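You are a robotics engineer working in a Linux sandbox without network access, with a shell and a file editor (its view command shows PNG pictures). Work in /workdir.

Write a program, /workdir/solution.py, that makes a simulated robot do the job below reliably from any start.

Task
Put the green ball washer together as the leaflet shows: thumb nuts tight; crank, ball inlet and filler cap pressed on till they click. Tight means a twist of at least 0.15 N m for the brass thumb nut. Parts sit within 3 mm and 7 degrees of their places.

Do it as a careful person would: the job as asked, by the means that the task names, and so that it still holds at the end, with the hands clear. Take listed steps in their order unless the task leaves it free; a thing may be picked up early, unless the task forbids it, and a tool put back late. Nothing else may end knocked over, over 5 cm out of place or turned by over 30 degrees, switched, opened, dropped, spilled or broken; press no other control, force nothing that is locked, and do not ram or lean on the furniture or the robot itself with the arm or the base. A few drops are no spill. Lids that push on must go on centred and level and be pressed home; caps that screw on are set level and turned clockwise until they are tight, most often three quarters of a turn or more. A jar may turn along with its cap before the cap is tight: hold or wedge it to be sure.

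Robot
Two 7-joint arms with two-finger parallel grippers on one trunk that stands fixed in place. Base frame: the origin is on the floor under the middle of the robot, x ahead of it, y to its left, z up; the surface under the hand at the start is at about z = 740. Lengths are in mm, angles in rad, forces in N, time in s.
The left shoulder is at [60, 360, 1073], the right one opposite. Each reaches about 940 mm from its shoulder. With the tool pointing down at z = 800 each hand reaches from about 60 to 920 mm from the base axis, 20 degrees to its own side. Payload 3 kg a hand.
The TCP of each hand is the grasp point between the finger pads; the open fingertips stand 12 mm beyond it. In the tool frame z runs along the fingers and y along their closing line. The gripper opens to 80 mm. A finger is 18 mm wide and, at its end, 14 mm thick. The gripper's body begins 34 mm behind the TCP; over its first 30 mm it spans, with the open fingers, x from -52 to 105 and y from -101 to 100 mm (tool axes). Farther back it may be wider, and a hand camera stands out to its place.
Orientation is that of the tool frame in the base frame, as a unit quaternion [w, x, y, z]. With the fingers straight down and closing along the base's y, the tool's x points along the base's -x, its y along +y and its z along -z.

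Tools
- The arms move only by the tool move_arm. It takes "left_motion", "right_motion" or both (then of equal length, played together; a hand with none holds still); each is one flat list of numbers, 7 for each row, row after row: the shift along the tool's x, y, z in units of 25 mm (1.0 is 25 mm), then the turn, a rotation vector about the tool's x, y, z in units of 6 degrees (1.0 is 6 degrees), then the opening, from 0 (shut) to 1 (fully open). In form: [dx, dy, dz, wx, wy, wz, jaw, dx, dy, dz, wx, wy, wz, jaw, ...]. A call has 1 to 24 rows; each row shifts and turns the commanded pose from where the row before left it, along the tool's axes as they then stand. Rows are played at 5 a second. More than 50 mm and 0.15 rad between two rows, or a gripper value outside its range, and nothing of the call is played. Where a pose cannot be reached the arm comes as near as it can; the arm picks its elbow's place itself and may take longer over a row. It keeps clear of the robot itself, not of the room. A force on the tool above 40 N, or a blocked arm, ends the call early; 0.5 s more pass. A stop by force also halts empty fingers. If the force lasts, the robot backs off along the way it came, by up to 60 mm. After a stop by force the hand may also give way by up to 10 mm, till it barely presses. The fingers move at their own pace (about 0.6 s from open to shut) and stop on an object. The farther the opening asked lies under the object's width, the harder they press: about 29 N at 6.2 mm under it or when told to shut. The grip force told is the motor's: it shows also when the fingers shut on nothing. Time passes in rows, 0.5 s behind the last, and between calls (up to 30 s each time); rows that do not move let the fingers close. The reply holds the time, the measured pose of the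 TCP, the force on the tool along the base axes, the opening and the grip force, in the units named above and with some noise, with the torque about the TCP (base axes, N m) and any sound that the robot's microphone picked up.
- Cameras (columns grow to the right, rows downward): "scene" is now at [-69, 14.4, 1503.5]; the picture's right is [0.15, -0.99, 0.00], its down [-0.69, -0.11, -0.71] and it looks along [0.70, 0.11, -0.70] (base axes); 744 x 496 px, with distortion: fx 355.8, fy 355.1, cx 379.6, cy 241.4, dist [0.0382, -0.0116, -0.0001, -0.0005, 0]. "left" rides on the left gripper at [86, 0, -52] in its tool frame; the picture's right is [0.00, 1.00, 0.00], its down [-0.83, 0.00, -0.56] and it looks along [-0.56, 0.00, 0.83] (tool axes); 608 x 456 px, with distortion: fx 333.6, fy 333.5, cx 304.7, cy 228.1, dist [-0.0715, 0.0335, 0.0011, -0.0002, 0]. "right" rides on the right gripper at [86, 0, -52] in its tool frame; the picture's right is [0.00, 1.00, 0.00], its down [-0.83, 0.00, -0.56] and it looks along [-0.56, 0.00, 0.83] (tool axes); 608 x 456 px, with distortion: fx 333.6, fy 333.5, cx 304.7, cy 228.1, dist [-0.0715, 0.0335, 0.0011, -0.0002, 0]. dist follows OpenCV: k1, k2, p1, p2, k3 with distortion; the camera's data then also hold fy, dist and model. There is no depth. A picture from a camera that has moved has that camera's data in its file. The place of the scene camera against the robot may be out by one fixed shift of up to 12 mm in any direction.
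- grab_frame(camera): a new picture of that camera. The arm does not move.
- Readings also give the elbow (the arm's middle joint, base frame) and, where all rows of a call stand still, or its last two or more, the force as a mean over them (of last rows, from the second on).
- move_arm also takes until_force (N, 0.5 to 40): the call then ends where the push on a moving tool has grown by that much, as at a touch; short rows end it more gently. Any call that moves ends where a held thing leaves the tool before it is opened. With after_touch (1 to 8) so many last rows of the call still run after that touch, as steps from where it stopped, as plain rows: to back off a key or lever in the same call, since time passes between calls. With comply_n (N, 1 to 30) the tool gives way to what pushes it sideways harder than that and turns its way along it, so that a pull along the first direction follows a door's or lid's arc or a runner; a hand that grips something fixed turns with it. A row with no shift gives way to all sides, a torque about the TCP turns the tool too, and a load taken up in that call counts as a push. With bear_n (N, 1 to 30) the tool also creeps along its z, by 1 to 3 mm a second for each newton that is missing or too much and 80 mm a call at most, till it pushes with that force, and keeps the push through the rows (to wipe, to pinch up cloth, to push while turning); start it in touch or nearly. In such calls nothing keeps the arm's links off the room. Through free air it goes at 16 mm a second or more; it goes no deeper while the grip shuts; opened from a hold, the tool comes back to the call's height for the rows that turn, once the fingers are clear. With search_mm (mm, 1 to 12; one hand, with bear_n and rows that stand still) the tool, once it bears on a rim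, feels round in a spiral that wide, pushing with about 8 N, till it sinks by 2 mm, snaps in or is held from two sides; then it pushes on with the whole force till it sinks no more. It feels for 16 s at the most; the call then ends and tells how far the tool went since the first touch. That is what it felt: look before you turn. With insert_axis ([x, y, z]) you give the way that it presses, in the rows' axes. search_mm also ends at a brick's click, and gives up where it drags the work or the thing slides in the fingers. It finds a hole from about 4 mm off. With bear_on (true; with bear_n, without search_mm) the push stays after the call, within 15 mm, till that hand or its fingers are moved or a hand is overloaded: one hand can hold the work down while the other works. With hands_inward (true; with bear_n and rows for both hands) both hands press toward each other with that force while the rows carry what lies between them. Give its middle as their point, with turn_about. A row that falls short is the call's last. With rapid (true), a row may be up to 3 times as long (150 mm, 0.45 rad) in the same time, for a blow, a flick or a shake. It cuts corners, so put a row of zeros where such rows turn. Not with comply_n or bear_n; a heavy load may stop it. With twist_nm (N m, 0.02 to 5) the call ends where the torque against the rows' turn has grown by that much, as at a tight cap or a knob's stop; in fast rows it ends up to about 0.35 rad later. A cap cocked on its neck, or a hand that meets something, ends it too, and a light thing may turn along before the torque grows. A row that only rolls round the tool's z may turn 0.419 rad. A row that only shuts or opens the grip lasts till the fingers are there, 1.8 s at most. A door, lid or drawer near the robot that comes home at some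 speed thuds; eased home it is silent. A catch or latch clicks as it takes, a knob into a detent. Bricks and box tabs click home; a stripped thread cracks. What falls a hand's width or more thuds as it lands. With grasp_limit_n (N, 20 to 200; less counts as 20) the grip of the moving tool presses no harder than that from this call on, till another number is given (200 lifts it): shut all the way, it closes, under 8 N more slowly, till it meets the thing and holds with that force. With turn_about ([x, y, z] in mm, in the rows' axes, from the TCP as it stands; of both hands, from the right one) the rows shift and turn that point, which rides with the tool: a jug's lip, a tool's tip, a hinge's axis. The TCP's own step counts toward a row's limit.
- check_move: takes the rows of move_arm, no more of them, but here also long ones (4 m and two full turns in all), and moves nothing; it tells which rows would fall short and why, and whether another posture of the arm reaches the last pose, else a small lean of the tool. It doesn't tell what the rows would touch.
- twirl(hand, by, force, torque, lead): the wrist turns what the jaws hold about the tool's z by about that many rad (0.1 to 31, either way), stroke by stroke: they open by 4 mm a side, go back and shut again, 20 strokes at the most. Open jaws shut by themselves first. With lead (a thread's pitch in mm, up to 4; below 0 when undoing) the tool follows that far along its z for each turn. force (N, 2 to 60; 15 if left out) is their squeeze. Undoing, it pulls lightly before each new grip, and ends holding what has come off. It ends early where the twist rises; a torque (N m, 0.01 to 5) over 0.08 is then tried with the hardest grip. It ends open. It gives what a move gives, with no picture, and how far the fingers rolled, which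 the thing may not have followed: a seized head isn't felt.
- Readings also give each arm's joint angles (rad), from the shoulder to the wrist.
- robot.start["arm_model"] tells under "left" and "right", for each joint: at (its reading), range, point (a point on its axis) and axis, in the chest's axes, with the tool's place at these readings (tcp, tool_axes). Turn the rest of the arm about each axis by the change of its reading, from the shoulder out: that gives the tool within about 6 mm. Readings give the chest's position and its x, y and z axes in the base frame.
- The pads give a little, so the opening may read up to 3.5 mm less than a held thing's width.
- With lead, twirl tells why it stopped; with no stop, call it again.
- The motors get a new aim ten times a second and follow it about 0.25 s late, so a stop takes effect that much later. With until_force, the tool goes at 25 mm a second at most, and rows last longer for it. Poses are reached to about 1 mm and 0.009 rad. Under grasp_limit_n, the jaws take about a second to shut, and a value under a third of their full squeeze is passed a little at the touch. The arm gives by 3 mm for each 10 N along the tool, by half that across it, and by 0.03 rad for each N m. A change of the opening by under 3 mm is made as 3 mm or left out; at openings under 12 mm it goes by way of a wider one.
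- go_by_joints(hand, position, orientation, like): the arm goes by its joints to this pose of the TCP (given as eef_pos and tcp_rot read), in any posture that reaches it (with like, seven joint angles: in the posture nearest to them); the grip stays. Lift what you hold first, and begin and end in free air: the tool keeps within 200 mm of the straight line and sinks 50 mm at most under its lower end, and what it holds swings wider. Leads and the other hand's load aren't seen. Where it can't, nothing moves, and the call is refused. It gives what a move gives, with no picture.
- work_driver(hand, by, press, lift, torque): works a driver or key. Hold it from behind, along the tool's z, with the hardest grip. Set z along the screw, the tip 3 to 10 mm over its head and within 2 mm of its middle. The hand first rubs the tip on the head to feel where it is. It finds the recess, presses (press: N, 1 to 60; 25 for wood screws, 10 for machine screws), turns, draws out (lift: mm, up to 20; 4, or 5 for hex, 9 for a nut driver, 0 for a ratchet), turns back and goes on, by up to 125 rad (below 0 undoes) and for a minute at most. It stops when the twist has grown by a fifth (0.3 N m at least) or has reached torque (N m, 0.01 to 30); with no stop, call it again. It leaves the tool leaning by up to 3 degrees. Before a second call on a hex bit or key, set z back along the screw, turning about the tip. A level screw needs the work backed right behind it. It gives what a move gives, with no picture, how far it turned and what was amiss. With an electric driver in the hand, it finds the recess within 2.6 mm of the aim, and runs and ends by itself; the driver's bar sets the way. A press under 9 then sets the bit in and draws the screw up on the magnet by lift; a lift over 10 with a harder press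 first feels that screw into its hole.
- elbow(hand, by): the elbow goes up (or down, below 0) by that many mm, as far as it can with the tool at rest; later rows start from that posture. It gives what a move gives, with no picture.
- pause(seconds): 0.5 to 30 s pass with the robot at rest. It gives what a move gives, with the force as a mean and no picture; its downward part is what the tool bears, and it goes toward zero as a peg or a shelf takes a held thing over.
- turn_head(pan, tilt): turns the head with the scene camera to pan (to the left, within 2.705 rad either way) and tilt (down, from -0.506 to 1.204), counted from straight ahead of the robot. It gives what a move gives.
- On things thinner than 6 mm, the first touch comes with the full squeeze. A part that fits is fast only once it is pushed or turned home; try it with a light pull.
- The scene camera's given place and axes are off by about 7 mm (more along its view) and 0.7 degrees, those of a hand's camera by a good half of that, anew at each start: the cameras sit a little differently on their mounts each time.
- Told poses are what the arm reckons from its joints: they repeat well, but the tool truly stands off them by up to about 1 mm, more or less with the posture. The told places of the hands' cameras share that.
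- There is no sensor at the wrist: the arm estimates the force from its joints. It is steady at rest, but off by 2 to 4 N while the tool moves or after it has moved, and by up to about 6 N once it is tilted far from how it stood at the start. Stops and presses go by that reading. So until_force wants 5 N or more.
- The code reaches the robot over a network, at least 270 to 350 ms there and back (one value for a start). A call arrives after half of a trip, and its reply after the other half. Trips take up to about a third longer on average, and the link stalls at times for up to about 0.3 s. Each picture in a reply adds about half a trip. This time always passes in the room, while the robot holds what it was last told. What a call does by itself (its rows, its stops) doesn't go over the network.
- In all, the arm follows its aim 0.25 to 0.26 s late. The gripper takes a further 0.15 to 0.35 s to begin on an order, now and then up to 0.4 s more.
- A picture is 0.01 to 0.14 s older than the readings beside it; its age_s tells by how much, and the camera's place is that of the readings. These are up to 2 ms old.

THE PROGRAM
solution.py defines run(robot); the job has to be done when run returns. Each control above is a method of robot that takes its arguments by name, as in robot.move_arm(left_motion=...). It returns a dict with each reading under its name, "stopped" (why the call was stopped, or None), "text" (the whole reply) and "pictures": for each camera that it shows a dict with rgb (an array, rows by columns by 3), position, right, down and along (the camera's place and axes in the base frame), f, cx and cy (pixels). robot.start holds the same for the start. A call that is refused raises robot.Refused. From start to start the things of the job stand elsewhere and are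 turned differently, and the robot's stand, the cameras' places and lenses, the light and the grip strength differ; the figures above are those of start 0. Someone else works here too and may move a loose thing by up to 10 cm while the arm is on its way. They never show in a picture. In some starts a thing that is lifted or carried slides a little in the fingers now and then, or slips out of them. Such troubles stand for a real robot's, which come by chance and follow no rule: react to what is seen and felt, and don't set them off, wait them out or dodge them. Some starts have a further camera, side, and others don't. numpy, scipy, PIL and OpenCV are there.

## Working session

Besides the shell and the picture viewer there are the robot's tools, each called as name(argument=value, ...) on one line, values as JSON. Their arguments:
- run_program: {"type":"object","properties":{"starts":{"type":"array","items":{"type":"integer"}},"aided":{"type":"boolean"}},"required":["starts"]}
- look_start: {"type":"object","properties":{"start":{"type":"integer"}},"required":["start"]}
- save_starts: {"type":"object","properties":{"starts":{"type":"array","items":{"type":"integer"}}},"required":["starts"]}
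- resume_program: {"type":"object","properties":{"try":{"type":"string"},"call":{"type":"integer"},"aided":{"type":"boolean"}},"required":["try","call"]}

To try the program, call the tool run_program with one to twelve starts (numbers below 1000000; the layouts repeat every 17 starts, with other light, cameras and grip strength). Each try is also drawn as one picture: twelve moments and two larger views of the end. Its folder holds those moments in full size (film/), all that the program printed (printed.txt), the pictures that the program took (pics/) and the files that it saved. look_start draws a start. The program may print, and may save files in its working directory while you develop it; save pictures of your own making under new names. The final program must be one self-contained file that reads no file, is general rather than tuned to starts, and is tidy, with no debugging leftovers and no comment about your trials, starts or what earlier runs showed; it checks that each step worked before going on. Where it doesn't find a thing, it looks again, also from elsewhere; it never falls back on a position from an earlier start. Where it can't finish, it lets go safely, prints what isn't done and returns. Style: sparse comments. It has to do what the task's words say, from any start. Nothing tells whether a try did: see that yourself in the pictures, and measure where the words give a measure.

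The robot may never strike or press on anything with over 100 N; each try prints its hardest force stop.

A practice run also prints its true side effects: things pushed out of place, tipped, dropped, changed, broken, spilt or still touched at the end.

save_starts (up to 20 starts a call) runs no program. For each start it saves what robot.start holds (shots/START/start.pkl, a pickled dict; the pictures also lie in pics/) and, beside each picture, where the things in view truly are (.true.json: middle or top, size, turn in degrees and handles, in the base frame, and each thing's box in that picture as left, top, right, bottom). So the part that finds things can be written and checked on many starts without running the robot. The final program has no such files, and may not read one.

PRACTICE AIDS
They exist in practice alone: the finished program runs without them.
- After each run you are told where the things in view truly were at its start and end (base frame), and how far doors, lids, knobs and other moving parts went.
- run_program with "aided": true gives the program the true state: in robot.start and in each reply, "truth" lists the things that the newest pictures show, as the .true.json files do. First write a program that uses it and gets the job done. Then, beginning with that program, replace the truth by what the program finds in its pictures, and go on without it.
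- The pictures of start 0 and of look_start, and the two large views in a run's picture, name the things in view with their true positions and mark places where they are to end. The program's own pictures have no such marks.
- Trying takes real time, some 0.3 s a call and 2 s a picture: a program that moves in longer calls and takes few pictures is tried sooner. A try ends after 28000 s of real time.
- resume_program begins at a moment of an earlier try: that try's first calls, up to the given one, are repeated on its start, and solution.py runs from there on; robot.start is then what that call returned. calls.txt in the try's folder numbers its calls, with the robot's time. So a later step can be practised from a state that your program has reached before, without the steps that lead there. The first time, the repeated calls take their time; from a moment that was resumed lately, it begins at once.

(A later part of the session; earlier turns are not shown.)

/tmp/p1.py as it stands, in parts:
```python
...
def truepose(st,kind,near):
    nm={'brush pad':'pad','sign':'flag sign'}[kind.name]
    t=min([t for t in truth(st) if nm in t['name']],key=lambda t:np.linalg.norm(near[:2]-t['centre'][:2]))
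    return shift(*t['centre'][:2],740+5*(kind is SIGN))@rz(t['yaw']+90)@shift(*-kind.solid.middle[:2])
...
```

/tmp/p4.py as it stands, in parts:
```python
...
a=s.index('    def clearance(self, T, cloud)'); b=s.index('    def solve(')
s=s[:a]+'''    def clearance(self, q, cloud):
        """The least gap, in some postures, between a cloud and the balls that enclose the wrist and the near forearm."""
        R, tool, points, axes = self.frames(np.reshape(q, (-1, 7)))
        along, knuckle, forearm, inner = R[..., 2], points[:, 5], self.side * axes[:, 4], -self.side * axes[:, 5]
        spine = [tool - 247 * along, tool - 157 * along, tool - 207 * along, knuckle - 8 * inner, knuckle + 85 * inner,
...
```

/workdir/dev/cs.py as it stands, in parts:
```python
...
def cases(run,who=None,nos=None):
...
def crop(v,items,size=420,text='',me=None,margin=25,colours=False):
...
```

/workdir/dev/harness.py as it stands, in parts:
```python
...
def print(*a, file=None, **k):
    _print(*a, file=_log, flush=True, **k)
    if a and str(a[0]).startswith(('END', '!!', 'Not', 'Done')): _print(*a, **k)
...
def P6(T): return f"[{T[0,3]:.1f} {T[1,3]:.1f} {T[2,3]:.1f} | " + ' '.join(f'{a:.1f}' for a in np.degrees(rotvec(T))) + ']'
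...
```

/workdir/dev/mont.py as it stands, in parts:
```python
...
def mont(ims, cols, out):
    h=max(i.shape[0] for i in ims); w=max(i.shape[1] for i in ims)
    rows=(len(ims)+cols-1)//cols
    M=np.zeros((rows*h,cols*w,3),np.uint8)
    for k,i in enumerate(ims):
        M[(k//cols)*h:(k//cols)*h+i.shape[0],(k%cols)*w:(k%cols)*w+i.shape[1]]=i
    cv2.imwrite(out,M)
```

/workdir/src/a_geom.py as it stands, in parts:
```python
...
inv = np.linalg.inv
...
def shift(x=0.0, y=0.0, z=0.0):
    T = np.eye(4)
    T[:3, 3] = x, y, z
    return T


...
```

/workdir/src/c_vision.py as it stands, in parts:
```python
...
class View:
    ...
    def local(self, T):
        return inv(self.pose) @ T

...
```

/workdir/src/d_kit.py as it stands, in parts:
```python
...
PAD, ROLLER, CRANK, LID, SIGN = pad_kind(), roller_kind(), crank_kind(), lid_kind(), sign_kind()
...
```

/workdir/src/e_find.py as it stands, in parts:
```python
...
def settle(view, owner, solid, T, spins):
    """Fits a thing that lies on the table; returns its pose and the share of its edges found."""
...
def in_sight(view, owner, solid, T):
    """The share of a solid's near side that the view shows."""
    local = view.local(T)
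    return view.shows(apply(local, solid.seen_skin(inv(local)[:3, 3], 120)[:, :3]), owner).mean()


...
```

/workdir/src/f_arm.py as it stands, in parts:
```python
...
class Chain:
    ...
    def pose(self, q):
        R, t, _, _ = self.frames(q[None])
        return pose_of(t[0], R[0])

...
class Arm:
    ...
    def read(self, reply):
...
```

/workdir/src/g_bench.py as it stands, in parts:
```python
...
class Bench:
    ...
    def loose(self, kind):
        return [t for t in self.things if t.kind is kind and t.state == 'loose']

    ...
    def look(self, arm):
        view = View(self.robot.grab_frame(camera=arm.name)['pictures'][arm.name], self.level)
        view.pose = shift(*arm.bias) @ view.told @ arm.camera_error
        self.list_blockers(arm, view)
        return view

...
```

```bash
cd /workdir; cat src/i_job.py
```

```text
# ---------------------------------------------------------------- handling parts

class Job:
    def __init__(self, robot):
        self.bench = Bench(robot)
        self.seats = leaflet_order()

    def prepare(self):
        bench = self.bench
        bench.find_fixtures()
        for arm in bench.arms[::-1]:
            bench.calibrate(arm)
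            bench.survey(arm, 0, 2)
        for arm in bench.arms:
            bench.survey(arm, 2, None)

    def home(self, seat, out=0.0):
        return self.bench.tub.pose @ shift(*out * seat.way) @ seat.pose

    # ------------------------------------------------------------ taking and leaving

    def fetch(self, plan):
        """Looks closely at a plan's part and picks it up. Tells whether it was still there."""
        bench, arm, grip, kind = self.bench, plan.arm, plan.grip, plan.thing.kind
        hover = shift(z=max(45, bench.level + CLEAR + 16 - plan.start.tool[2, 3])) @ plan.start.tool
        arm.jaw = min(80, grip.width + 12)
        bench.travel(arm, hover)
        expected, seen = plan.thing.middle, bench.observe(arm)
        if plan.thing in bench.things and plan.thing not in seen:
            raise Trouble(f'the {kind.name} is hidden from the hand')
        thing = next((t for t in seen if t.kind is kind and np.linalg.norm(t.middle - expected) < 10), None)
        pose = thing and kind.nearest(thing.pose, plan.start.pose)
        if thing is None or angle(pose, plan.start.pose) > 12:
            return False
        tool = pose @ grip.pose
        cloud = bench.cloud(thing)
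        if room_for(bench, tool, arm.jaw, cloud)[1] < 1.5 or not arm.wrist_passes(cloud, (hover - tool)[2, 3]):
            raise Trouble(f'there is no room to take the {kind.name}')
        arm.move(placed(tool, (*tool[:2, 3], arm.aim[2, 3])), 30)
        low = apply(tool, arm.hand.corners)[:, 2].min() < bench.level + 1.6
        if arm.feel(shift(z=3 * low) @ tool, 10) > 3:
            arm.move(hover, 40)
            raise Trouble(f'the hand met something at the {kind.name}')
        if low:
            arm.feel(shift(z=-2) @ tool, 6, 5)
        arm.set_jaw(0)
        if not (8 if grip.skewed else grip.width - 5) < arm.opening < grip.width + 3:
            arm.set_jaw(grip.width + 12)
            arm.move(hover, 40)
            raise Trouble(f'the fingers missed the {kind.name}')
        held = inv(arm.pose) @ pose
        arm.held, arm.grip, thing.state = thing, between(held, placed(inv(grip.pose), held[:3, 3]), 0.5), 'held'
        arm.grip[1, 3] = inv(grip.pose)[1, 3]
        arm.width, arm.least = grip.width, 2 if grip.skewed else 0.7 * grip.width - 1
        arm.origin, arm.first_look = Way(0, pose, arm.aim, False), None
        if plan.stop.seated:
            self.check_grip(arm, bench.look(arm))
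        arm.rise(hover[2, 3] + 25 - arm.aim[2, 3])
        if plan.stop.seated:
            self.check_grip(arm, bench.look(arm))
        return True

    def check_grip(self, arm, view):
        """Measures how the held part sits in the fingers. Its height in them is known, unless it has slid."""
        thing, solid, tool = arm.held, arm.held.kind.solid, inv(arm.mount)
        up, was = inv(view.pose)[:3, 2], tool @ arm.grip
        about = pose_of(apply(was, solid.middle), np.c_[np.cross(tool[:3, 1], up), tool[:3, 1], up])

        def fit(move, slack):
            T, share = fit_pose(view, thing, about @ move @ inv(about) @ was, slack, (7, 5, 3, 2, 2), about @ move)
            return share + likeness(view, thing, solid, T), T

        score, T = fit(UPRIGHT, (1.5, 0.3, 0.03, 0.3, 0.5, 0.3))
        arm.first_look = arm.first_look or score
        moved = np.linalg.norm(apply(T, solid.middle) - about[:3, 3])
        if score < arm.first_look - 0.15 or score != arm.first_look and moved > 0.8:
            slid = [fit(shift(z=-slide) @ ry(swing), (0.3, 0.3, 2, 0.3, 3, 0.3)) for slide in range(0, 19, 3) for swing in (0, -8, 8)]
            score, T = max([(score, T), *slid], key=lambda f: f[0])
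            print('   SLID', P6(inv(about) @ T @ inv(was) @ about), round(score, 2), 'first', round(arm.first_look, 2))  #dbg
            note(view, thing, T, 'slid')  #dbg
            if score < 0.7 * arm.first_look or angle(T, was) > 10:
                raise Trouble(f'the {thing.kind.name} has shifted in the fingers')
        arm.grip = arm.mount @ T
        view.blockers[-1] = (thing, solid, T)

    def let_go(self, arm, pose, state):
        thing, arm.held = arm.held, None
        if thing.rest and pose is not arm.origin.pose:
            self.bench.leave_rest(thing)
        thing.pose, thing.state, thing.range = pose, state, np.inf

    def set_down(self, arm, way):
        bench, kind = self.bench, arm.held.kind
        bench.travel(arm, shift(z=CLEAR + 10) @ way.tool)
        if way is not arm.origin:
            bench.observe(arm)
            if arm.hand.clearance(shift(z=3) @ way.tool, bench.cloud(), -np.inf) < 1:
                raise Trouble(f'there is no room to set the {kind.name} down')
        arm.feel(shift(z=3) @ way.tool, 10)
        arm.feel(shift(z=-4) @ arm.aim, 6, 5)
        self.let_go(arm, way.pose, 'loose')
        arm.set_jaw(arm.width + 12)
        arm.rise(CLEAR)
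        if kind.stands[0].pose[2, :3] @ way.pose[2, :3] < 0.9 or kind.stands[0].rest:
            bench.upset.add(kind)

    def tidy(self, seat=None):
        """Clears up after a step that went wrong: notes where a part slipped out, or puts it back."""
        bench = self.bench
        for arm in bench.arms:
            if arm.held and not arm.lost_grip():
                arm.origin = arm.origin._replace(tool=arm.origin.pose @ inv(arm.grip))
                self.set_down(arm, arm.origin)
            elif arm.held:
                thing = arm.held
                self.let_go(arm, arm.pose @ arm.grip, 'seated')
                arm.rise(30)
                if seat and seat.way[2] and np.linalg.norm((thing.middle - apply(self.home(seat), thing.kind.solid.middle))[:2]) < 6:
                    thing.pose, seat.thing, seat.arm = self.home(seat), thing, arm
                else:
                    bench.lose(thing)

    def shove(self, place):
        """Drags the washer to a place by its rim or, once that is covered, by the lid's block or the ball inlet."""
        bench = self.bench
        handles = [(way.cost, *key, inv(bench.tub.pose) @ way.tool) for t in bench.assembly() if t.kind in (TUB, LID, INLET)
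                   for key, way in ways_to(bench, t.kind, t.pose, bench.cloud(t), t.kind.grips).items()]
        if not handles:
            raise Trouble('there is no hold on the washer')
        _, arm, grip, hold = min(handles, key=lambda handle: handle[0])
        bench.refind_washer(arm)
        arm.jaw = min(80, grip.width + 12)
        bench.travel(arm, bench.tub.pose @ hold)
        arm.set_jaw(0)
        start = arm.pose
        if arm.opening > 2:
            step = (place - bench.tub.pose)[:3, 3]
            arm.feel(shift(*step + 5 * unit(step)) @ arm.aim, 36, 12)
        bench.move_washer(shift(*(arm.pose - start)[:2, 3]))
        arm.set_jaw(grip.width + 12)
        arm.rise(40)
        bench.refind_washer(arm)

    def put_washer_back(self):
        bench = self.bench
        if bench.place is not None and distance(bench.tub.pose, bench.place) < 15:
            bench.place = None
        if bench.place is not None and slides_freely(bench, bench.place):
            self.shove(bench.place)
            return False
        return True

    # ------------------------------------------------------------ fitting

    def enter(self, arm, seat):
        """Brings the held part into its seat as far as it goes lightly; returns how far it is from home."""
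        bench = self.bench
        way = bench.tub.pose[:3, :3] @ seat.way

        def tool(out, aside=0 * Z):
            return shift(*bench.tub.pose[:3, :3] @ aside) @ self.home(seat, out) @ inv(arm.grip)

        def left():
            return (arm.pose - tool(0))[:3, 3] @ way

        def lookout():
            return shift(z=70 * (1 - seat.way[2])) @ tool(seat.entry + 10)

        bench.travel(arm, lookout())
        for attempt in range(3):
            for _ in range(3):
                view = bench.look(arm)
                self.check_grip(arm, view)
                if seat.kind is not LID and not bench.track_washer(view, seat.pose[:3, 3]):
                    bench.refind_washer(arm)
                    bench.travel(arm, lookout())
                elif distance(lookout(), arm.pose) > 2.5 or angle(lookout(), arm.pose) > 1.5:
                    arm.move(lookout(), 25)
                else:
                    break
            arm.line_up(tool(seat.entry + 3, seat.asides[seat.tries % len(seat.asides)]), way)
            seat.tries += 1
            rise = max(room_for(bench, tool(0), arm.width + 6, bench.cloud(), seat.drop)[0], seat.gap)
            goal = shift(*way * (rise - seat.entry - 3)) @ arm.aim
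            near = shift(*9 * way) @ goal
            arm.play(line(arm.aim, near, 25) + line(near, goal, 10), touching=True, until_force=8)
            print('   rise', rise, 'left', round(left(), 1))  #dbg
            if left() > max(rise + 2.5, seat.short) and seat.kind is not ROLLER:
                arm.search(-way, 3 + attempt)
                print('   SEARCHED', (arm.pose - tool(0))[:3, 3])  #dbg
                arm.feel(shift(*way * (rise - left())) @ arm.aim, 8, 10)
            if left() < max(rise + 2.5, seat.short):
                return left()
            arm.move(shift(*way * (seat.entry + 10 - left())) @ arm.aim, 25)
        raise Trouble(f'the {seat.name} does not go in')

    def insert(self, arm, seat):
        bench, arm.clicked = self.bench, False
        left = self.enter(arm, seat)
        if seat.kind is CRANK and not arm.clicked:
            self.squeeze_on(arm)
        elif seat.press and not arm.clicked:
            arm.feel(shift(z=-22) @ arm.aim, 25, 10)
            print('   pressed', (arm.pose @ arm.grip - self.home(seat))[:3, 3], arm.clicked)  #dbg
        seat.thing, seat.arm, seat.fast = arm.held, arm, seat.press and arm.clicked
        self.let_go(arm, self.home(seat), 'seated')
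        if seat.kind is NUT and arm.pose[2, 2] < -0.998:
            seat.fast = self.screw(arm, seat, left)
        arm.set_jaw(arm.width + 6)
        arm.rise(seat.entry + 25 - left)

    def squeeze_on(self, arm):
        """Presses the held crank on while the left hand backs the far end of the axle, so that the tub stays."""
        bench, helper = self.bench, self.bench.arms[0]
        way = bench.tub.pose[:3, 1]
        back = bench.tub.pose @ shift(0, 61, 67.4) @ rz(90) @ ry(35) @ DOWN @ shift(-9, 0, -12)
        helper.jaw = 0
        bench.travel(helper, shift(*9 * way) @ back, alone=False)
        helper.feel(shift(*-3 * way) @ back, 5, 8)
        for force in (16, 25, 33):
            if not arm.clicked:
                arm.feel(shift(*24 * way) @ arm.aim, force, 6)
                print('   pressed', force, (inv(bench.tub.pose) @ arm.pose @ arm.grip)[:3, 3], arm.clicked)  #dbg
        helper.move(shift(*9 * way) @ helper.aim, 25)
        helper.rise(70)
        if not arm.clicked:
            arm.feel(shift(*-28 * way) @ arm.aim, 30)
            raise Trouble('the crank does not click')

    def inspect(self, seat):
        """The pose in which a part is seen at its seat. That it sits wrongly is only believed from a second view."""
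        bench, arm, thing, solid = self.bench, seat.arm, seat.thing, seat.kind.solid

        def fit(guess, doubt):
            T = view.local(guess)
            about = placed(view.local(bench.tub.pose), apply(T, solid.middle))
            T, share = fit_pose(view, thing, T, (*0.5 + 2.5 * np.abs(seat.way), 1, 1, 1), (5, 3, 2), about)
            return share + likeness(view, thing, solid, T) - doubt, view.pose @ T

        for yaw in (None, 0, 60, -60):
            thing.pose = self.home(seat)
            if yaw is None or bench.stand_off(arm, thing.middle, 190, yaw):
                view = bench.look(arm)
                if not bench.track_washer(view, seat.pose[:3, 3]) and yaw == 0:
                    bench.refind_washer(arm)
                    continue
                fits = [fit(self.home(seat, out), 0.004 * out) for out in np.arange(0, max(seat.drop, seat.short) + 5, 4)]
                fits += [fit(bench.tub.pose @ seat.usual @ fault, 0.06) for fault in seat.faults]
                score, pose = max(fits, key=lambda f: f[0])
                note(view, thing, view.local(pose), 'seat')  #dbg
                print('   seated', round(score, 2), P6(inv(self.home(seat) @ shift(*solid.middle)) @ pose @ shift(*solid.middle)), seat.fast, np.round([f[0] for f in fits[len(fits) - len(seat.faults):]], 2))  #dbg
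                if seat.fast or score > 1.3 and (yaw is not None or self.in_line(seat, pose)):
                    return pose
        bench.lose(thing)
        seat.thing = None
        raise Trouble(f'the {seat.name} is not in its seat')

    def height(self, seat, pose):
        """How far out of its seat a part stands at a pose."""
        middle = seat.kind.solid.middle
        return (apply(pose, middle) - apply(self.home(seat), middle)) @ self.bench.tub.pose[:3, :3] @ seat.way

    def in_line(self, seat, pose):
        home = self.home(seat)
        return angle(seat.kind.nearest(pose, home), home) < 3.2 and self.height(seat, pose) > -3.3

    def secure(self, seat):
        """Sees that a part is home, pressing or turning it if need be. One that stays out counts as loose again."""
        fastened = seat.press or seat.kind is NUT
        for force in (28, 36, 0) if seat.press else (10, 15, 0):
            pose = self.inspect(seat)
            out, in_line = self.height(seat, pose), self.in_line(seat, pose)
            if seat.fast or in_line and out < 2.2 and not (fastened and force):
                seat.done = True
                return
            if not force or not in_line and not fastened or seat.kind is ROLLER:
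                break
            if seat.kind is NUT:
                self.screw_on(seat, max(out, 0))
            else:
                self.push(seat, force, max(out, 0))
        seat.thing.pose, seat.thing.state = pose, 'loose'
        raise Trouble(f'the {seat.name} does not sit right')

    def push(self, seat, force, out):
        """Presses a part home with the fingertips."""
        arm, thing = seat.arm, seat.thing
        corners = apply(thing.pose, seat.kind.solid.corners)
        top = corners[corners[:, 2] > corners[:, 2].max() - 0.5].mean(0)
        tool = placed(thing.pose @ inv(arm.grip), top) @ shift(z=-12)
        arm.jaw, arm.clicked = 41 if seat.kind is INLET else 0, False
        self.bench.travel(arm, shift(z=out + 12) @ tool)
        arm.feel(shift(z=-15 if seat.press else 0) @ tool, force, 10)
        print('   PUSHED', (arm.pose - tool)[:3, 3], arm.clicked)  #dbg
        seat.fast = seat.press and arm.clicked
        arm.rise(out + 32)
        arm.set_jaw(60)

    def screw_on(self, seat, high):
        """Takes hold of a nut that is on its stud, with the hand that suits best, and tightens it."""
        bench = self.bench
        ways = ways_to(bench, NUT, self.home(seat), bench.cloud(seat.thing), NUT.grips, seat)
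        (arm, _), way = min(ways.items(), key=lambda item: item[1].cost)
        seat.arm, arm.jaw, arm.grip = arm, 32, inv(way.tool) @ self.home(seat)
        bench.travel(arm, shift(z=high + 18) @ way.tool)
        bench.track_washer(bench.look(arm), seat.pose[:3, 3])
        arm.feel(self.home(seat, high) @ inv(arm.grip), 8)
        seat.fast = self.screw(arm, seat, high)
        arm.set_jaw(28)
        arm.rise(35)

    def screw(self, arm, seat, high):
        """Turns a nut down its stud, stroke by stroke; tells whether it got tight."""
        nut = arm.pose @ arm.grip
        axis, start = shift(*nut[:3, 3]), placed(arm.pose, (*arm.pose[:2, 3], (self.home(seat) @ inv(arm.grip))[2, 3]))

        def tool(turned, down):
            return shift(z=max(high - down, 1)) @ axis @ rz(turned) @ inv(axis) @ start

        def stroke(stop, step, lead):
            turns = np.linspace(now, stop, 1 + int(np.ceil(abs(stop - now) / step)))
            return [tool(turned, down + lead * (now - turned) / 360) for turned in turns]

        first, last = swing_of(self.bench, arm, lambda turned: tool(turned, high), seat.thing)
        print('   swing', first, last)  #dbg
        now, down, pries = 0, 0.0, 0
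        while down < high + 3 and first - last >= 50 and pries < 2:
            if now - last < min(90, first - last):
                arm.jaw = 30
                if arm.play([arm.aim] + stroke(first, 21, 0)[1:], rapid=True):
                    break
                now = first
            arm.jaw, stop = 0, last
            if down < high:
                stop = max(last, now - 360 * (high + 0.1 - down))
                if arm.play([arm.aim] + stroke(stop, 21, 1)[1:], touching=True, rapid=True):
                    break
            else:
                pries += self.count_pries(arm, stroke(stop, 11, 1), 2 - pries)
            if arm.opening < 15:
                return False
            now, down = stop, down + (now - stop) / 360
        return pries == 2

    @staticmethod
    def count_pries(arm, poses, most):
        """Turns on in small steps. Once a nut holds out against the full grip, each of its corners pries the fingers apart."""
        least, pries = np.inf, 0
        for pose in poses:
            if pries < most and least > 15:
                arm.play([pose], touching=True, rapid=True)
                print('      M', arm.moment[2], arm.opening)  #dbg
                pries, least = (pries + 1, arm.opening) if arm.opening > least + 0.5 else (pries, min(least, arm.opening))
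        return pries

    # ------------------------------------------------------------ the whole job

    def make_way(self, seat):
        """Moves the washer aside if that lets a hand get at a part; tells whether it did."""
        place = better_place(self.bench, seat)
        if place is not None:
            self.shove(place)
            self.bench.shunned.clear()
        return place is not None

    def carry(self, seat):
        """Takes a part to its seat, or one stage nearer to it."""
        bench = self.bench
        if seat.kind in bench.missing() and seat.searches < 2:
            bench.seek(seat.kind)
            seat.searches += seat.kind in bench.missing()
        if not bench.loose(seat.kind):
            raise (Trouble if seat.searches < 2 else Stuck)(f'no {seat.kind.name} was found')
        plan = plan_for(bench, seat)
        if (plan is None or plan.grip.skewed and bench.shunned.total() >= 8) and self.make_way(seat):
            return
        if plan is None:
            seat.dead_ends += 1
            if seat.dead_ends > 1:
                raise Stuck(f'there is no way to bring the {seat.kind.name} to its seat')
            bench.look_anew(seat.kind)
            return
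        try:
            if plan.stop.seated:
                seat.pose = inv(bench.tub.pose) @ plan.stop.pose
            # The lid in the hand hides the tub, which is therefore looked at before.
            if seat.kind is LID:
                bench.refind_washer(plan.arm)
            if self.fetch(plan):
                self.insert(plan.arm, seat) if plan.stop.seated else self.set_down(plan.arm, plan.stop)
        except Trouble:
            if not (plan.arm.held and plan.arm.lost_grip()):
                bench.shunned[plan.arm, plan.grip] += 4
            raise

    def install(self, seat):
        self.tidy(seat)
        if not (seat.thing and seat.thing.state == 'seated'):
            self.carry(seat)
        if seat.thing and seat.thing.state == 'seated':
            self.secure(seat)
        return seat.done

    def assemble(self):
        if not keep_trying(self.prepare, 3):
            raise Stuck('the table could not be surveyed')
        for seat in self.seats:
            self.bench.shunned.clear()
            if not keep_trying(lambda: self.install(seat), 14):
                raise Stuck(f'the {seat.name} could not be fitted')
            keep_trying(self.put_washer_back, 2)

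    def withdraw(self):
        self.tidy()
        keep_trying(self.put_washer_back, 2)
        for arm in self.bench.arms:
            self.bench.park(arm)


def keep_trying(step, tries):
    """Runs a step till it neither meets trouble nor returns False; tells whether it got through."""
    for _ in range(tries):
        try:
            if step() is not False:
                return True
        except (Trouble, ValueError, cv2.error) as trouble:
            print(f'Trouble: {trouble}.')
            if not isinstance(trouble, Trouble): print('!!', traceback.format_exc()[-900:])  #dbg
    return False


def run(robot):
    job = Job(robot)
    try:
        job.assemble()
    except Stuck as stuck:
        print(f'Stopped: {stuck}.')
    keep_trying(job.withdraw, 3)
    undone = [seat.name for seat in job.seats if not seat.done]
    unsure = [seat.name for seat in job.seats if seat.done and (seat.press or seat.kind is NUT) and not seat.fast]
    if undone:
        print('Not fitted: ' + ', '.join(undone) + '.')
    if unsure:
        print('In place, but not felt tight or heard to click: ' + ', '.join(unsure) + '.')
    if not undone and not unsure:
        print('Done: the ball washer is put together.')
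```

```bash
cd /workdir; cat /tmp/p1.py dev/cs.py dev/harness.py dev/build.py dev/tru.py; cat /tmp/x.py
```

```text
exec(open('/workdir/dev/cs.py').read())
def truepose(st,kind,near):
    nm={'brush pad':'pad','sign':'flag sign'}[kind.name]
    t=min([t for t in truth(st) if nm in t['name']],key=lambda t:np.linalg.norm(near[:2]-t['centre'][:2]))
    return shift(*t['centre'][:2],740+5*(kind is SIGN))@rz(t['yaw']+90)@shift(*-kind.solid.middle[:2])
if __name__=='__main__':
  ims=[]
  for st,no,who,job,arm,seat in cases('033_start13',['observe']):
    b=job.bench
    for t in b.loose(PAD):
        v=b.look(arm); r=np.linalg.norm(t.middle-v.pose[:3,3])
        if r<140 and in_sight(v,t,PAD.solid,t.pose)>.7 and len(ims)<6:
            T=shift(z=b.level-740)@truepose(st,PAD,t.middle)
            P,sh=settle(v,t,PAD.solid,t.pose,True)
            print(st,no,r,P6(inv(T)@t.pose),P6(inv(T)@P),sh)
            ims.append(crop(v,[(PAD.solid,v.local(T))],500,f'{st} {no}',t))
  mont(ims,3,'/workdir/v/a.png')
"""for no,who,(job,arm,seat) in cases(run): replay of looks"""
exec(open('/workdir/dev/st.py').read())
sys.path.insert(0,'/workdir/dev'); from tru import truth
def cases(run,who=None,nos=None):
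    for d in sorted(glob.glob(f'/workdir/runs/{run}*')):
        pics,_=pickle.load(open(d+'/fits.pkl','rb'))
        files=[f[:-4] for f in sorted(glob.glob(d+'/pics/*.png'),key=lambda f:int(f.split('/')[-1].split('_')[0])) if not f.split('/')[-1].startswith('000')]
        files=dict(zip(pics[::-1],files[::-1]))
        for no,caller,data in pickle.load(open(d+'/cases.pkl','rb')):
            if who and caller not in who or nos and no not in nos or no not in files: continue
            class Fake:
                f=files[no]
                def grab_frame(s,camera):
                    p=json.load(open(s.f+'.json')); p['rgb']=cv2.imread(s.f+'.png')[...,::-1].copy(); return {'pictures':{camera:p}}
            class U(pickle.Unpickler):
                def persistent_load(s,i): return Fake() if i=='robot' else KINDS[i[1:]] if i[0]=='K' else globals()[i[1:]]
            yield int(d.split('start')[-1]),no,caller,*U(io.BytesIO(data)).load()
def crop(v,items,size=420,text='',me=None,margin=25,colours=False):
    pts=[]
    for solid,T in items:
        q=apply(T,solid.seen_edges(inv(T)[:3,3])[0]); pts.append(v.project(q[v.shows(q,me)]))
    uv=np.concatenate(pts); al=np.concatenate([v.project(apply(T,s.corners)) for s,T in items])
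    lo,hi=al.min(0)-margin,al.max(0)+margin; k=size/(hi-lo).max()
    im=cv2.warpAffine(PAL[v.colours] if colours else bright(v),np.array([[-k,0,hi[0]*k],[0,-k,hi[1]*k]]),(size,size),flags=cv2.INTER_NEAREST if colours else cv2.INTER_CUBIC)
    for P,c in zip(pts,((0,0,255),(0,255,0),(255,0,255))):
        for p in P: cv2.circle(im,tuple(np.round((hi-p)*k*16).astype(int)),11,c,-1,cv2.LINE_AA,4)
    cv2.putText(im,text,(3,14),0,.45,(0,255,255),1); return im
# ======== DEV HARNESS ========
import pickle, time, io, base64, sys, traceback, os
np.set_printoptions(suppress=True, precision=2, linewidth=200)
KINDS = {k.name: k for k in list(globals().values()) if isinstance(k, Kind)}
PICS = []
_print = print
_log = open('log.txt', 'w')
def print(*a, file=None, **k):
    _print(*a, file=_log, flush=True, **k)
    if a and str(a[0]).startswith(('END', '!!', 'Not', 'Done')): _print(*a, **k)
VERBOSE = globals().get('VERBOSE', 1)
def P6(T): return f"[{T[0,3]:.1f} {T[1,3]:.1f} {T[2,3]:.1f} | " + ' '.join(f'{a:.1f}' for a in np.degrees(rotvec(T))) + ']'
class Overtime(BaseException): pass
T0 = time.time()
def watchdog():
    if time.time() - T0 > 4200 or time.process_time() > 1500: raise Overtime()
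_spot = spot
def spot(*a):
    watchdog(); return _spot(*a)
_ways_to = ways_to
def ways_to(*a, **k):
    watchdog(); return _ways_to(*a, **k)
class Spy:
    def __init__(s, robot, n=0):
        s.r = robot; s.start = robot.start; s.Refused = robot.Refused; s.n = n; s.t = 0; s.truth = robot.start.get('truth'); s.hard = 0
    def __getattr__(s, name):
        f = getattr(s.r, name)
        def call(**k):
            watchdog(); o = f(**k); s.n += 1
            s.t = o.get('t', s.t)
            if o.get('truth'): s.truth = o['truth']
            if name == 'grab_frame':
                o['pictures'][k['camera']]['no'] = s.n; PICS.append(s.n)
                if VERBOSE: print(f"  #{s.n} pic {k['camera']}")
            elif 'left_eef_pos' in o:
                h = k.get('hand') or ('left' if 'left_motion' in k else 'right')
                extra = {a: (round(b, 3) if isinstance(b, float) else b) for a, b in k.items() if 'motion' not in a and a not in ('hand', 'like', 'position', 'orientation')}
                lines = [l for l in o['text'].split('\n') if not l.startswith(('t:', 'left_', 'right_', 'chest', 'head', 'stops so')) and 'joints allow' not in l and l.strip()]
                if VERBOSE or o['stopped'] or lines:
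                    print(f"  #{s.n} {s.t:.0f}s {name[:4]} {h[0]} n{len(k.get(h + '_motion', [])) // 7} {o[h + '_eef_pos']} F{o[h + '_wrist_force']} {'M' + str(o[h + '_moment']) if 'twist_nm' in k or name != 'move_arm' else ''} o{o[h + '_opening']} g{o[h + '_finger_force']} q3 {o[h + '_joint angles'][2]:.1f}", extra or '', ' '.join(lines).replace('the force on the tool changed by as much as was asked; the commanded pose now lies on the row', 'TOUCH').replace("'s line, as far along as the tool got", '')[:400])
            return o
        return call
class Pk(pickle.Pickler):
    def persistent_id(s, o):
        if isinstance(o, Kind): return 'K' + o.name
        if isinstance(o, Spy): return 'robot'
        if isinstance(o, type) and o.__name__ in globals() and globals()[o.__name__] is o and o.__name__ not in ('Rotation',): return 'C' + o.__name__
def checkpoint(obj, spy, tag):
    obj.bench.shunned.clear(); b = io.BytesIO(); Pk(b).dump((spy.n, obj)); open(f'state_{spy.n:04d}_{tag}.pkl', 'wb').write(b.getvalue())
def restore(data, spy):
    class U(pickle.Unpickler):
        def persistent_load(s, i): return spy if i == 'robot' else KINDS[i[1:]] if i[0] == 'K' else globals()[i[1:]]
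    n, obj = U(io.BytesIO(data)).load(); spy.n = n
    return obj
_vinit = View.__init__
def _v(self, picture, level=740.0):
    _vinit(self, picture, level); self.no = picture.get('no', 0)
View.__init__ = _v
FITS = []; QUIET = [0]
def note(view, thing, T, tag=''):
    FITS.append((view.no, thing.kind.name, T, tag, [(getattr(getattr(o, 'kind', None), 'name', 'finger'), B) for o, s, B in view.blockers if o is not thing]))
_fit_pose = fit_pose
def fit_pose(view, thing, T, *a, **k):
    R, share = _fit_pose(view, thing, T, *a, **k)
    QUIET[0] = sys._getframe(1).f_code.co_name == 'fit' and (sys._getframe(2).f_code.co_name == 'inspect' or max(a[0][:3]) > 1.6)
    if not QUIET[0]: note(view, thing, R, f'{share:.2f}')
    m = shift(*thing.kind.solid.middle)
    if VERBOSE and not QUIET[0]: print(f"     fit {thing.kind.name} {P6(inv(T @ m) @ R @ m)} share {share:.2f} like {likeness(view, thing, thing.kind.solid, R):.2f}")
    return R, share
def spotted(view, matches):
    ms = sorted(matches, key=lambda m: -m.colour - m.share)
    if ms and ms[0].colour + ms[0].share > 1.0:
        t, c, e = ms[0]; up = lambda t: np.round(t.pose[2, :3]).astype(int)
        other = next((m for m in ms if np.linalg.norm(m.thing.middle - t.middle) < 25 and ((up(m.thing) != up(t)).any() or angle(t.kind.nearest(m.thing.pose, t.pose), t.pose) > 20)), None)
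        print(f"     spot {t.kind.name} {t.middle.round(1)} up {up(t)} yaw {heading(t.pose):.0f} {c:.2f}+{e:.2f} vis {in_sight(view, None, t.kind.solid, t.pose):.2f} range {np.linalg.norm(t.middle - view.pose[:3, 3]):.0f}", f'next {up(other.thing)} {other.colour:.2f}+{other.share:.2f}' if other else '')
        note(view, t, view.local(t.pose), f'spot {c:.2f}+{e:.2f}')
_observe = Bench.observe
def _o(self, arm, *a, **k):
    before = {t: t.middle for t in self.things}; t0 = time.process_time()
    r = _observe(self, arm, *a, **k)
    print(f"     observe {time.process_time() - t0:.1f}s", ' '.join(f"{t.kind.name.split()[-1][:4]}{np.linalg.norm(t.middle - before[t]):.1f}" if t in before else '+' + t.kind.name for t in r), ' '.join(f'LOST {t.kind.name} {p}' for t, p in before.items() if not any(u.kind is t.kind and np.linalg.norm(u.middle - p) < 6 for u in self.things)))
    return r
Bench.observe = _o
_cal = Bench.calibrate
_fit_edges = fit_edges
def fit_edges(sightings, slack, *a, **k):
    x, sh = _fit_edges(sightings, slack, *a, **k)
    if len(slack) >= 10: print('     joint', x[:10], np.round(sh, 2))
    return x, sh
def _c(self, arm):
    r = _cal(self, arm); print('CAL', arm.name, P6(arm.camera_error), arm.bias, 'tub', P6(self.tub.pose), 'leaflet', P6(self.leaflet.pose)); return r
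Bench.calibrate = _c
_plan_for = plan_for
def plan_for(bench, seat):
    t0 = time.process_time(); p = _plan_for(bench, seat)
    if p is None: print(f'PLAN {seat.name} {time.process_time() - t0:.1f}s NONE'); return p
    print(f'PLAN {seat.name} {time.process_time() - t0:.1f}s', f"cost {p.cost:.1f} {p.arm.name} w{p.grip.width}{' skewed' * p.grip.skewed} {'' if p.stop.seated else 'STOPOVER'} tool {P6(p.start.tool @ DOWN)} -> {P6(p.stop.tool @ DOWN)}")
    return p
_shove = Job.shove
def _s(self, place):
    print('SHOVE', P6(self.bench.tub.pose), '->', P6(place)); _shove(self, place); print('  shoved', P6(self.bench.tub.pose))
Job.shove = _s
CASES = []; JOB = []
_look = Bench.look
def _l(self, arm):
    if JOB and sys._getframe(1).f_code.co_name != 'calibrate':
        b = io.BytesIO(); Pk(b).dump((JOB[0], arm, sys._getframe(1).f_locals.get('seat'))); CASES.append((self.robot.n + 1, sys._getframe(1).f_code.co_name, b.getvalue()))
    return _look(self, arm)
Bench.look = _l
def run(robot):
    global T0; T0 = time.time(); spy = Spy(robot); t0 = time.time(); c0 = time.process_time()
    try:
        if 'STATE' in globals():
            now = robot.start if 'left_eef_pos' in robot.start else None
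            gap = lambda d: sum(np.linalg.norm(a.pose[:3, 3] - now[a.name + '_eef_pos']) for a in restore(base64.b64decode(d), spy).bench.arms)
            obj = restore(base64.b64decode(min(STATE, key=gap) if now else STATE[0]), spy)
            for arm in obj.bench.arms:
                was = arm.pose
                if 'left_eef_pos' in robot.start: arm.read(robot.start)
                else: arm.read(robot.pause(seconds=0.5)); spy.n += 1
                assert distance(was, arm.pose) < 3, f'replay drifted {arm.name} {distance(was, arm.pose):.0f}'
            obj.seats = [a if a.done else b for a, b in zip(obj.seats, leaflet_order())]
            resumed(obj, spy)
        else:
            main(spy)
    except (Exception, Overtime):
        print('!!', traceback.format_exc()[-900:])
    L = open('log.txt').readlines()
    _print('TROUBLES', [l.strip()[9:-1] for l in L if l.startswith('Trouble')], {k: n for k in ('STOPOVER', 'SHOVE', 'SEARCHED', 'PUSHED', 'SLID', 'LOST') for n in [sum(k in l for l in L)] if n})
    pickle.dump((PICS, FITS), open('fits.pkl', 'wb')); pickle.dump(CASES, open('cases.pkl', 'wb'))
    print(f'END calls {spy.n} robot time {spy.t:.0f} real {time.time() - t0:.0f} cpu {time.process_time() - c0:.0f}')
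SEATS = globals().get('SEATS', (0, 99))
def extra(j): pass
def work(j, spy):
    try:
      for i, s in enumerate(j.seats[:SEATS[1]]):
        if not s.done:
            print('=====', s.name); j.bench.shunned.clear()
            if not keep_trying(lambda: j.install(s), 14): break
            keep_trying(j.put_washer_back, 2)
            checkpoint(j, spy, f's{i}')
      extra(j)
    except Stuck as e: print('!! Stuck', e)
    keep_trying(j.withdraw, 3)
    print('Not fitted', [s.name for s in j.seats if not s.done], 'unsure', [s.name for s in j.seats if s.done and (s.press or s.kind is NUT) and not s.fast])
def main(spy):
    j = Job(spy); JOB[:] = [j]
    if keep_trying(j.prepare, 3): checkpoint(j, spy, 'survey'); work(j, spy)
def resumed(j, spy): JOB[:] = [j]; work(j, spy)
"""build.py [final] | [extra.py ...] [state.pkl]"""
import sys,glob,base64
src='\n\n'.join(open(f).read().strip('\n')+'\n' for f in sorted(glob.glob('/workdir/src/*.py')))
if sys.argv[1:]==['final']: src='\n'.join(l for l in src.split('\n') if not l.endswith('#dbg'))
else:
    src+='\n\n'+open('/workdir/dev/harness.py').read()
    for a in sys.argv[1:]:
        src+='\n\n'+(f"STATE = globals().get('STATE', []) + [{base64.b64encode(open(a,'rb').read())!r}]\n" if a.endswith('.pkl') else open(a).read())
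open('/workdir/solution.py','w').write(src); compile(src,'solution.py','exec'); print(len(src.split('\n')),'lines')
import json,glob,numpy as np
def truth(n):
    f=glob.glob(f'/workdir/shots/{n%17}/pics/*scene*.true.json')[0]
    return json.load(open(f))['things']
SEATS=(0,5)
def extra(j):
    print('===== signtest')
    b=j.bench; seat=j.seats[-1]
    def go():
        if not b.loose(SIGN):
            for yaw in (0,-40,40,-90):
                for p in HUNCH[-1:]:
                    if b.stand_off(b.arms[0],p,200,yaw): b.observe(b.arms[0])
            return
        plan=plan_for(b,seat)
        if plan and plan.stop.seated and j.fetch(plan):
            arm=plan.arm
            b.travel(arm,shift(z=40)@plan.stop.tool); j.check_grip(arm,b.look(arm))
    keep_trying(go,1)
HUNCH=[]
_sp=spotted
def spotted(view,matches):
    _sp(view,matches)
    HUNCH.extend(m.thing.middle for m in matches if m.thing.kind is SIGN and m.colour+m.share>0.95 and in_sight(view,None,SIGN.solid,m.thing.pose)>0.8)
```

```bash
cd /workdir; export OMP_NUM_THREADS=1 OPENBLAS_NUM_THREADS=1; python3 dev/build.py final; cat dev/st.py; cat > /tmp/p2.py <<'E'
exec(open('/tmp/p1.py').read().split("if __name__")[0])
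import pickle
out=[]
for st,no,who,job,arm,seat in cases('033_',['observe']):
    b=job.bench
    for t in b.loose(PAD):
        v=b.look(arm); r=np.linalg.norm(t.middle-v.pose[:3,3])
        if r<200 and in_sight(v,t,PAD.solid,t.pose)>.7:
            T=shift(z=b.level-740)@truepose(st,PAD,t.middle)
            P,sh=settle(v,t,PAD.solid,t.pose,True)
            P2,sh2=settle(v,t,PAD.solid,T,True)
            print(st,no,round(r),'was',P6(inv(T)@t.pose),'now',P6(inv(T)@P),round(sh,2),'fromtrue',P6(inv(T)@P2),round(sh2,2), 'face' if inv(v.local(T))[0,3]<0 else 'back', np.round(inv(v.local(T))[:3,3]))
E
python3 /tmp/p2.py
```

```text
2199 lines
"""load(run,tag): job from a checkpoint"""
import sys; _a=sys.argv; sys.argv=sys.argv[:1]
exec(open('/workdir/dev/why.py').read()); sys.argv=_a
import io
KINDS={k.name:k for k in list(globals().values()) if isinstance(k,Kind)}
def load(run,tag):
    f=glob.glob(f'/workdir/runs/{run}*/state_*_{tag}.pkl')[0]
    class U(pickle.Unpickler):
        def persistent_load(s,i): return None if i=='robot' else KINDS[i[1:]] if i[0]=='K' else globals()[i[1:]]
    return U(open(f,'rb')).load()[1]
114 39 138 was [-1 1 0|0 0 0] now [-1 0 0|0 0 -1] 0.65 fromtrue [-1 0 0|0 0 -1] 0.65 face [-81.  -3. 147.]
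114 62 160 was [-1 2 0|0 0 1] now [0 -0 0|0 0 -0] 0.62 fromtrue [0 -0 0|0 0 -1] 0.62 back [ 60.   6. 174.]
128 35 147 was [-2 2 0|0 0 -0] now [-1 2 0|0 0 1] 0.66 fromtrue [-1 2 0|0 0 1] 0.66 face [-86.   6. 155.]
128 35 160 was [-2 0 0|0 0 -1] now [-2 1 0|0 0 1] 0.59 fromtrue [-2 1 0|0 0 1] 0.6 face [-88.  62. 155.]
128 61 150 was [-2 1 0|0 0 1] now [-1 1 0|0 0 -0] 0.88 fromtrue [-1 1 0|0 0 -0] 0.88 face [ -4. -82. 155.]
132 66 131 was [-0 2 0|0 0 0] now [-1 1 0|0 0 -2] 0.65 fromtrue [-1 2 0|0 0 1] 0.67 face [-98.  -2. 124.]
132 84 131 was [-1 2 0|0 0 1] now [-1 1 0|0 0 -1] 0.61 fromtrue [-1 1 0|0 0 -1] 0.62 face [-99.  -4. 124.]
137 40 132 was [-0 -0 0|0 0 0] now [-0 -1 0|0 0 -1] 0.66 fromtrue [-0 -0 0|0 0 2] 0.69 face [-100.   -6.  124.]
137 59 121 was [-1 0 0|0 0 0] now [-1 -1 0|0 0 2] 0.56 fromtrue [-1 -1 0|0 0 2] 0.55 face [-101.   -5.  107.]
141 38 137 was [-1 1 0|0 0 0] now [-2 0 0|0 0 -2] 0.61 fromtrue [-2 0 0|0 0 -2] 0.6 face [-90.   1. 140.]
141 38 190 was [-1 2 0|0 0 -0] now [-1 1 0|0 0 -3] 0.61 fromtrue [-1 1 0|0 0 -0] 0.56 face [-149.   65.  140.]
141 59 148 was [-1 1 0|0 0 -0] now [0 1 0|0 0 -1] 0.87 fromtrue [0 1 0|0 0 -1] 0.87 face [ -2. -80. 154.]
142 38 141 was [-1 -0 0|0 0 1] now [-1 -1 0|0 0 -1] 0.66 fromtrue [-1 -1 0|0 0 2] 0.64 face [-96.  -0. 141.]
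142 56 150 was [-0 -1 0|0 0 -0] now [-0 -0 0|0 0 -1] 0.71 fromtrue [-0 -1 0|0 0 -2] 0.68 face [-88.   1. 157.]
143 37 190 was [-0 0 0|0 0 -0] now [0 -1 0|0 0 -1] 0.77 fromtrue [0 -1 0|0 0 -1] 0.77 face [ -69. -143.  137.]
143 37 143 was [0 2 0|0 0 0] now [-0 1 0|0 0 1] 0.67 fromtrue [-0 1 0|0 0 1] 0.67 face [-101.   -2.  137.]
143 55 143 was [0 -1 0|0 0 -1] now [-0 0 0|0 0 -2] 0.66 fromtrue [-0 0 0|0 0 -2] 0.67 face [-101.   -1.  138.]
144 36 148 was [-1 -0 0|0 0 -0] now [-1 -1 0|0 0 -2] 0.65 fromtrue [-1 -1 0|0 0 -2] 0.65 face [-102.    0.  144.]
144 36 136 was [-1 0 0|0 0 1] now [-0 -0 0|0 0 1] 0.65 fromtrue [-0 0 0|0 0 1] 0.69 face [-62.  51. 144.]
144 55 154 was [-0 -0 0|0 0 1] now [-0 -0 0|0 0 -2] 0.69 fromtrue [-0 0 0|0 0 1] 0.7 face [-93.  -1. 159.]
144 58 175 was [-0 -0 0|0 0 -2] now [-0 -0 0|0 0 -1] 0.9 fromtrue [-0 -0 0|0 0 -1] 0.88 face [ -3. -69. 191.]
146 38 144 was [-1 -0 0|0 0 -0] now [-1 -0 0|0 0 2] 0.65 fromtrue [-1 -0 0|0 0 2] 0.65 face [-99.  -0. 143.]
146 56 143 was [-1 0 0|0 0 -0] now [-2 0 0|0 0 -1] 0.61 fromtrue [-2 1 0|0 0 2] 0.62 face [-99.   1. 141.]
147 36 125 was [-1 1 0|0 0 1] now [-1 0 0|0 0 2] 0.56 fromtrue [-1 -0 0|0 0 -3] 0.58 face [-104.   -3.  110.]
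147 66 151 was [-1 -0 0|0 0 3] now [-1 -0 0|0 0 2] 0.67 fromtrue [-1 -0 0|0 0 2] 0.67 face [-89.  -5. 158.]
150 53 135 was [-0 -0 0|0 0 -0] now [-0 -1 0|0 0 -2] 0.63 fromtrue [-0 0 0|0 0 1] 0.64 face [-92.   1. 136.]
150 71 147 was [-1 -0 0|0 0 -0] now [0 0 0|0 0 -1] 0.85 fromtrue [0 0 0|0 0 -1] 0.85 face [ -2. -84. 151.]
152 38 188 was [-1 -0 0|0 0 -0] now [-1 0 0|0 0 2] 0.72 fromtrue [-1 0 0|0 0 2] 0.72 face [-125.   98.  139.]
152 38 140 was [-1 0 0|0 0 0] now [-1 1 0|0 0 2] 0.64 fromtrue [-1 1 0|0 0 2] 0.64 face [-95.   4. 139.]
152 59 130 was [-1 0 0|0 0 2] now [-1 0 0|0 0 2] 0.64 fromtrue [-1 0 0|0 0 2] 0.64 face [-100.   -0.  123.]
```

```bash
cd /workdir; export OMP_NUM_THREADS=1 OPENBLAS_NUM_THREADS=1; cat > /tmp/p3.py <<'E'
exec(open('/tmp/p1.py').read().split("if __name__")[0])
ims=[]
for st0,no0 in ((128,61),(114,62),(143,37),(144,36),(152,38),(147,36)):
  for st,no,who,job,arm,seat in cases(f'033_start{st0}',['observe'],[no0]):
    b=job.bench
    for t in b.loose(PAD):
        v=b.look(arm); r=np.linalg.norm(t.middle-v.pose[:3,3])
        if r<200 and in_sight(v,t,PAD.solid,t.pose)>.7 and (abs(inv(v.local(t.pose))[1,3])>40 or st in (114,147)):
            P,sh=settle(v,t,PAD.solid,t.pose,True)
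            ims.append(crop(v,[(PAD.solid,v.local(P))],500,f'{st} {no}',t,margin=10))
mont(ims,3,'/workdir/v/a.png')
E
python3 /tmp/p3.py
```

```text
(no output)
```

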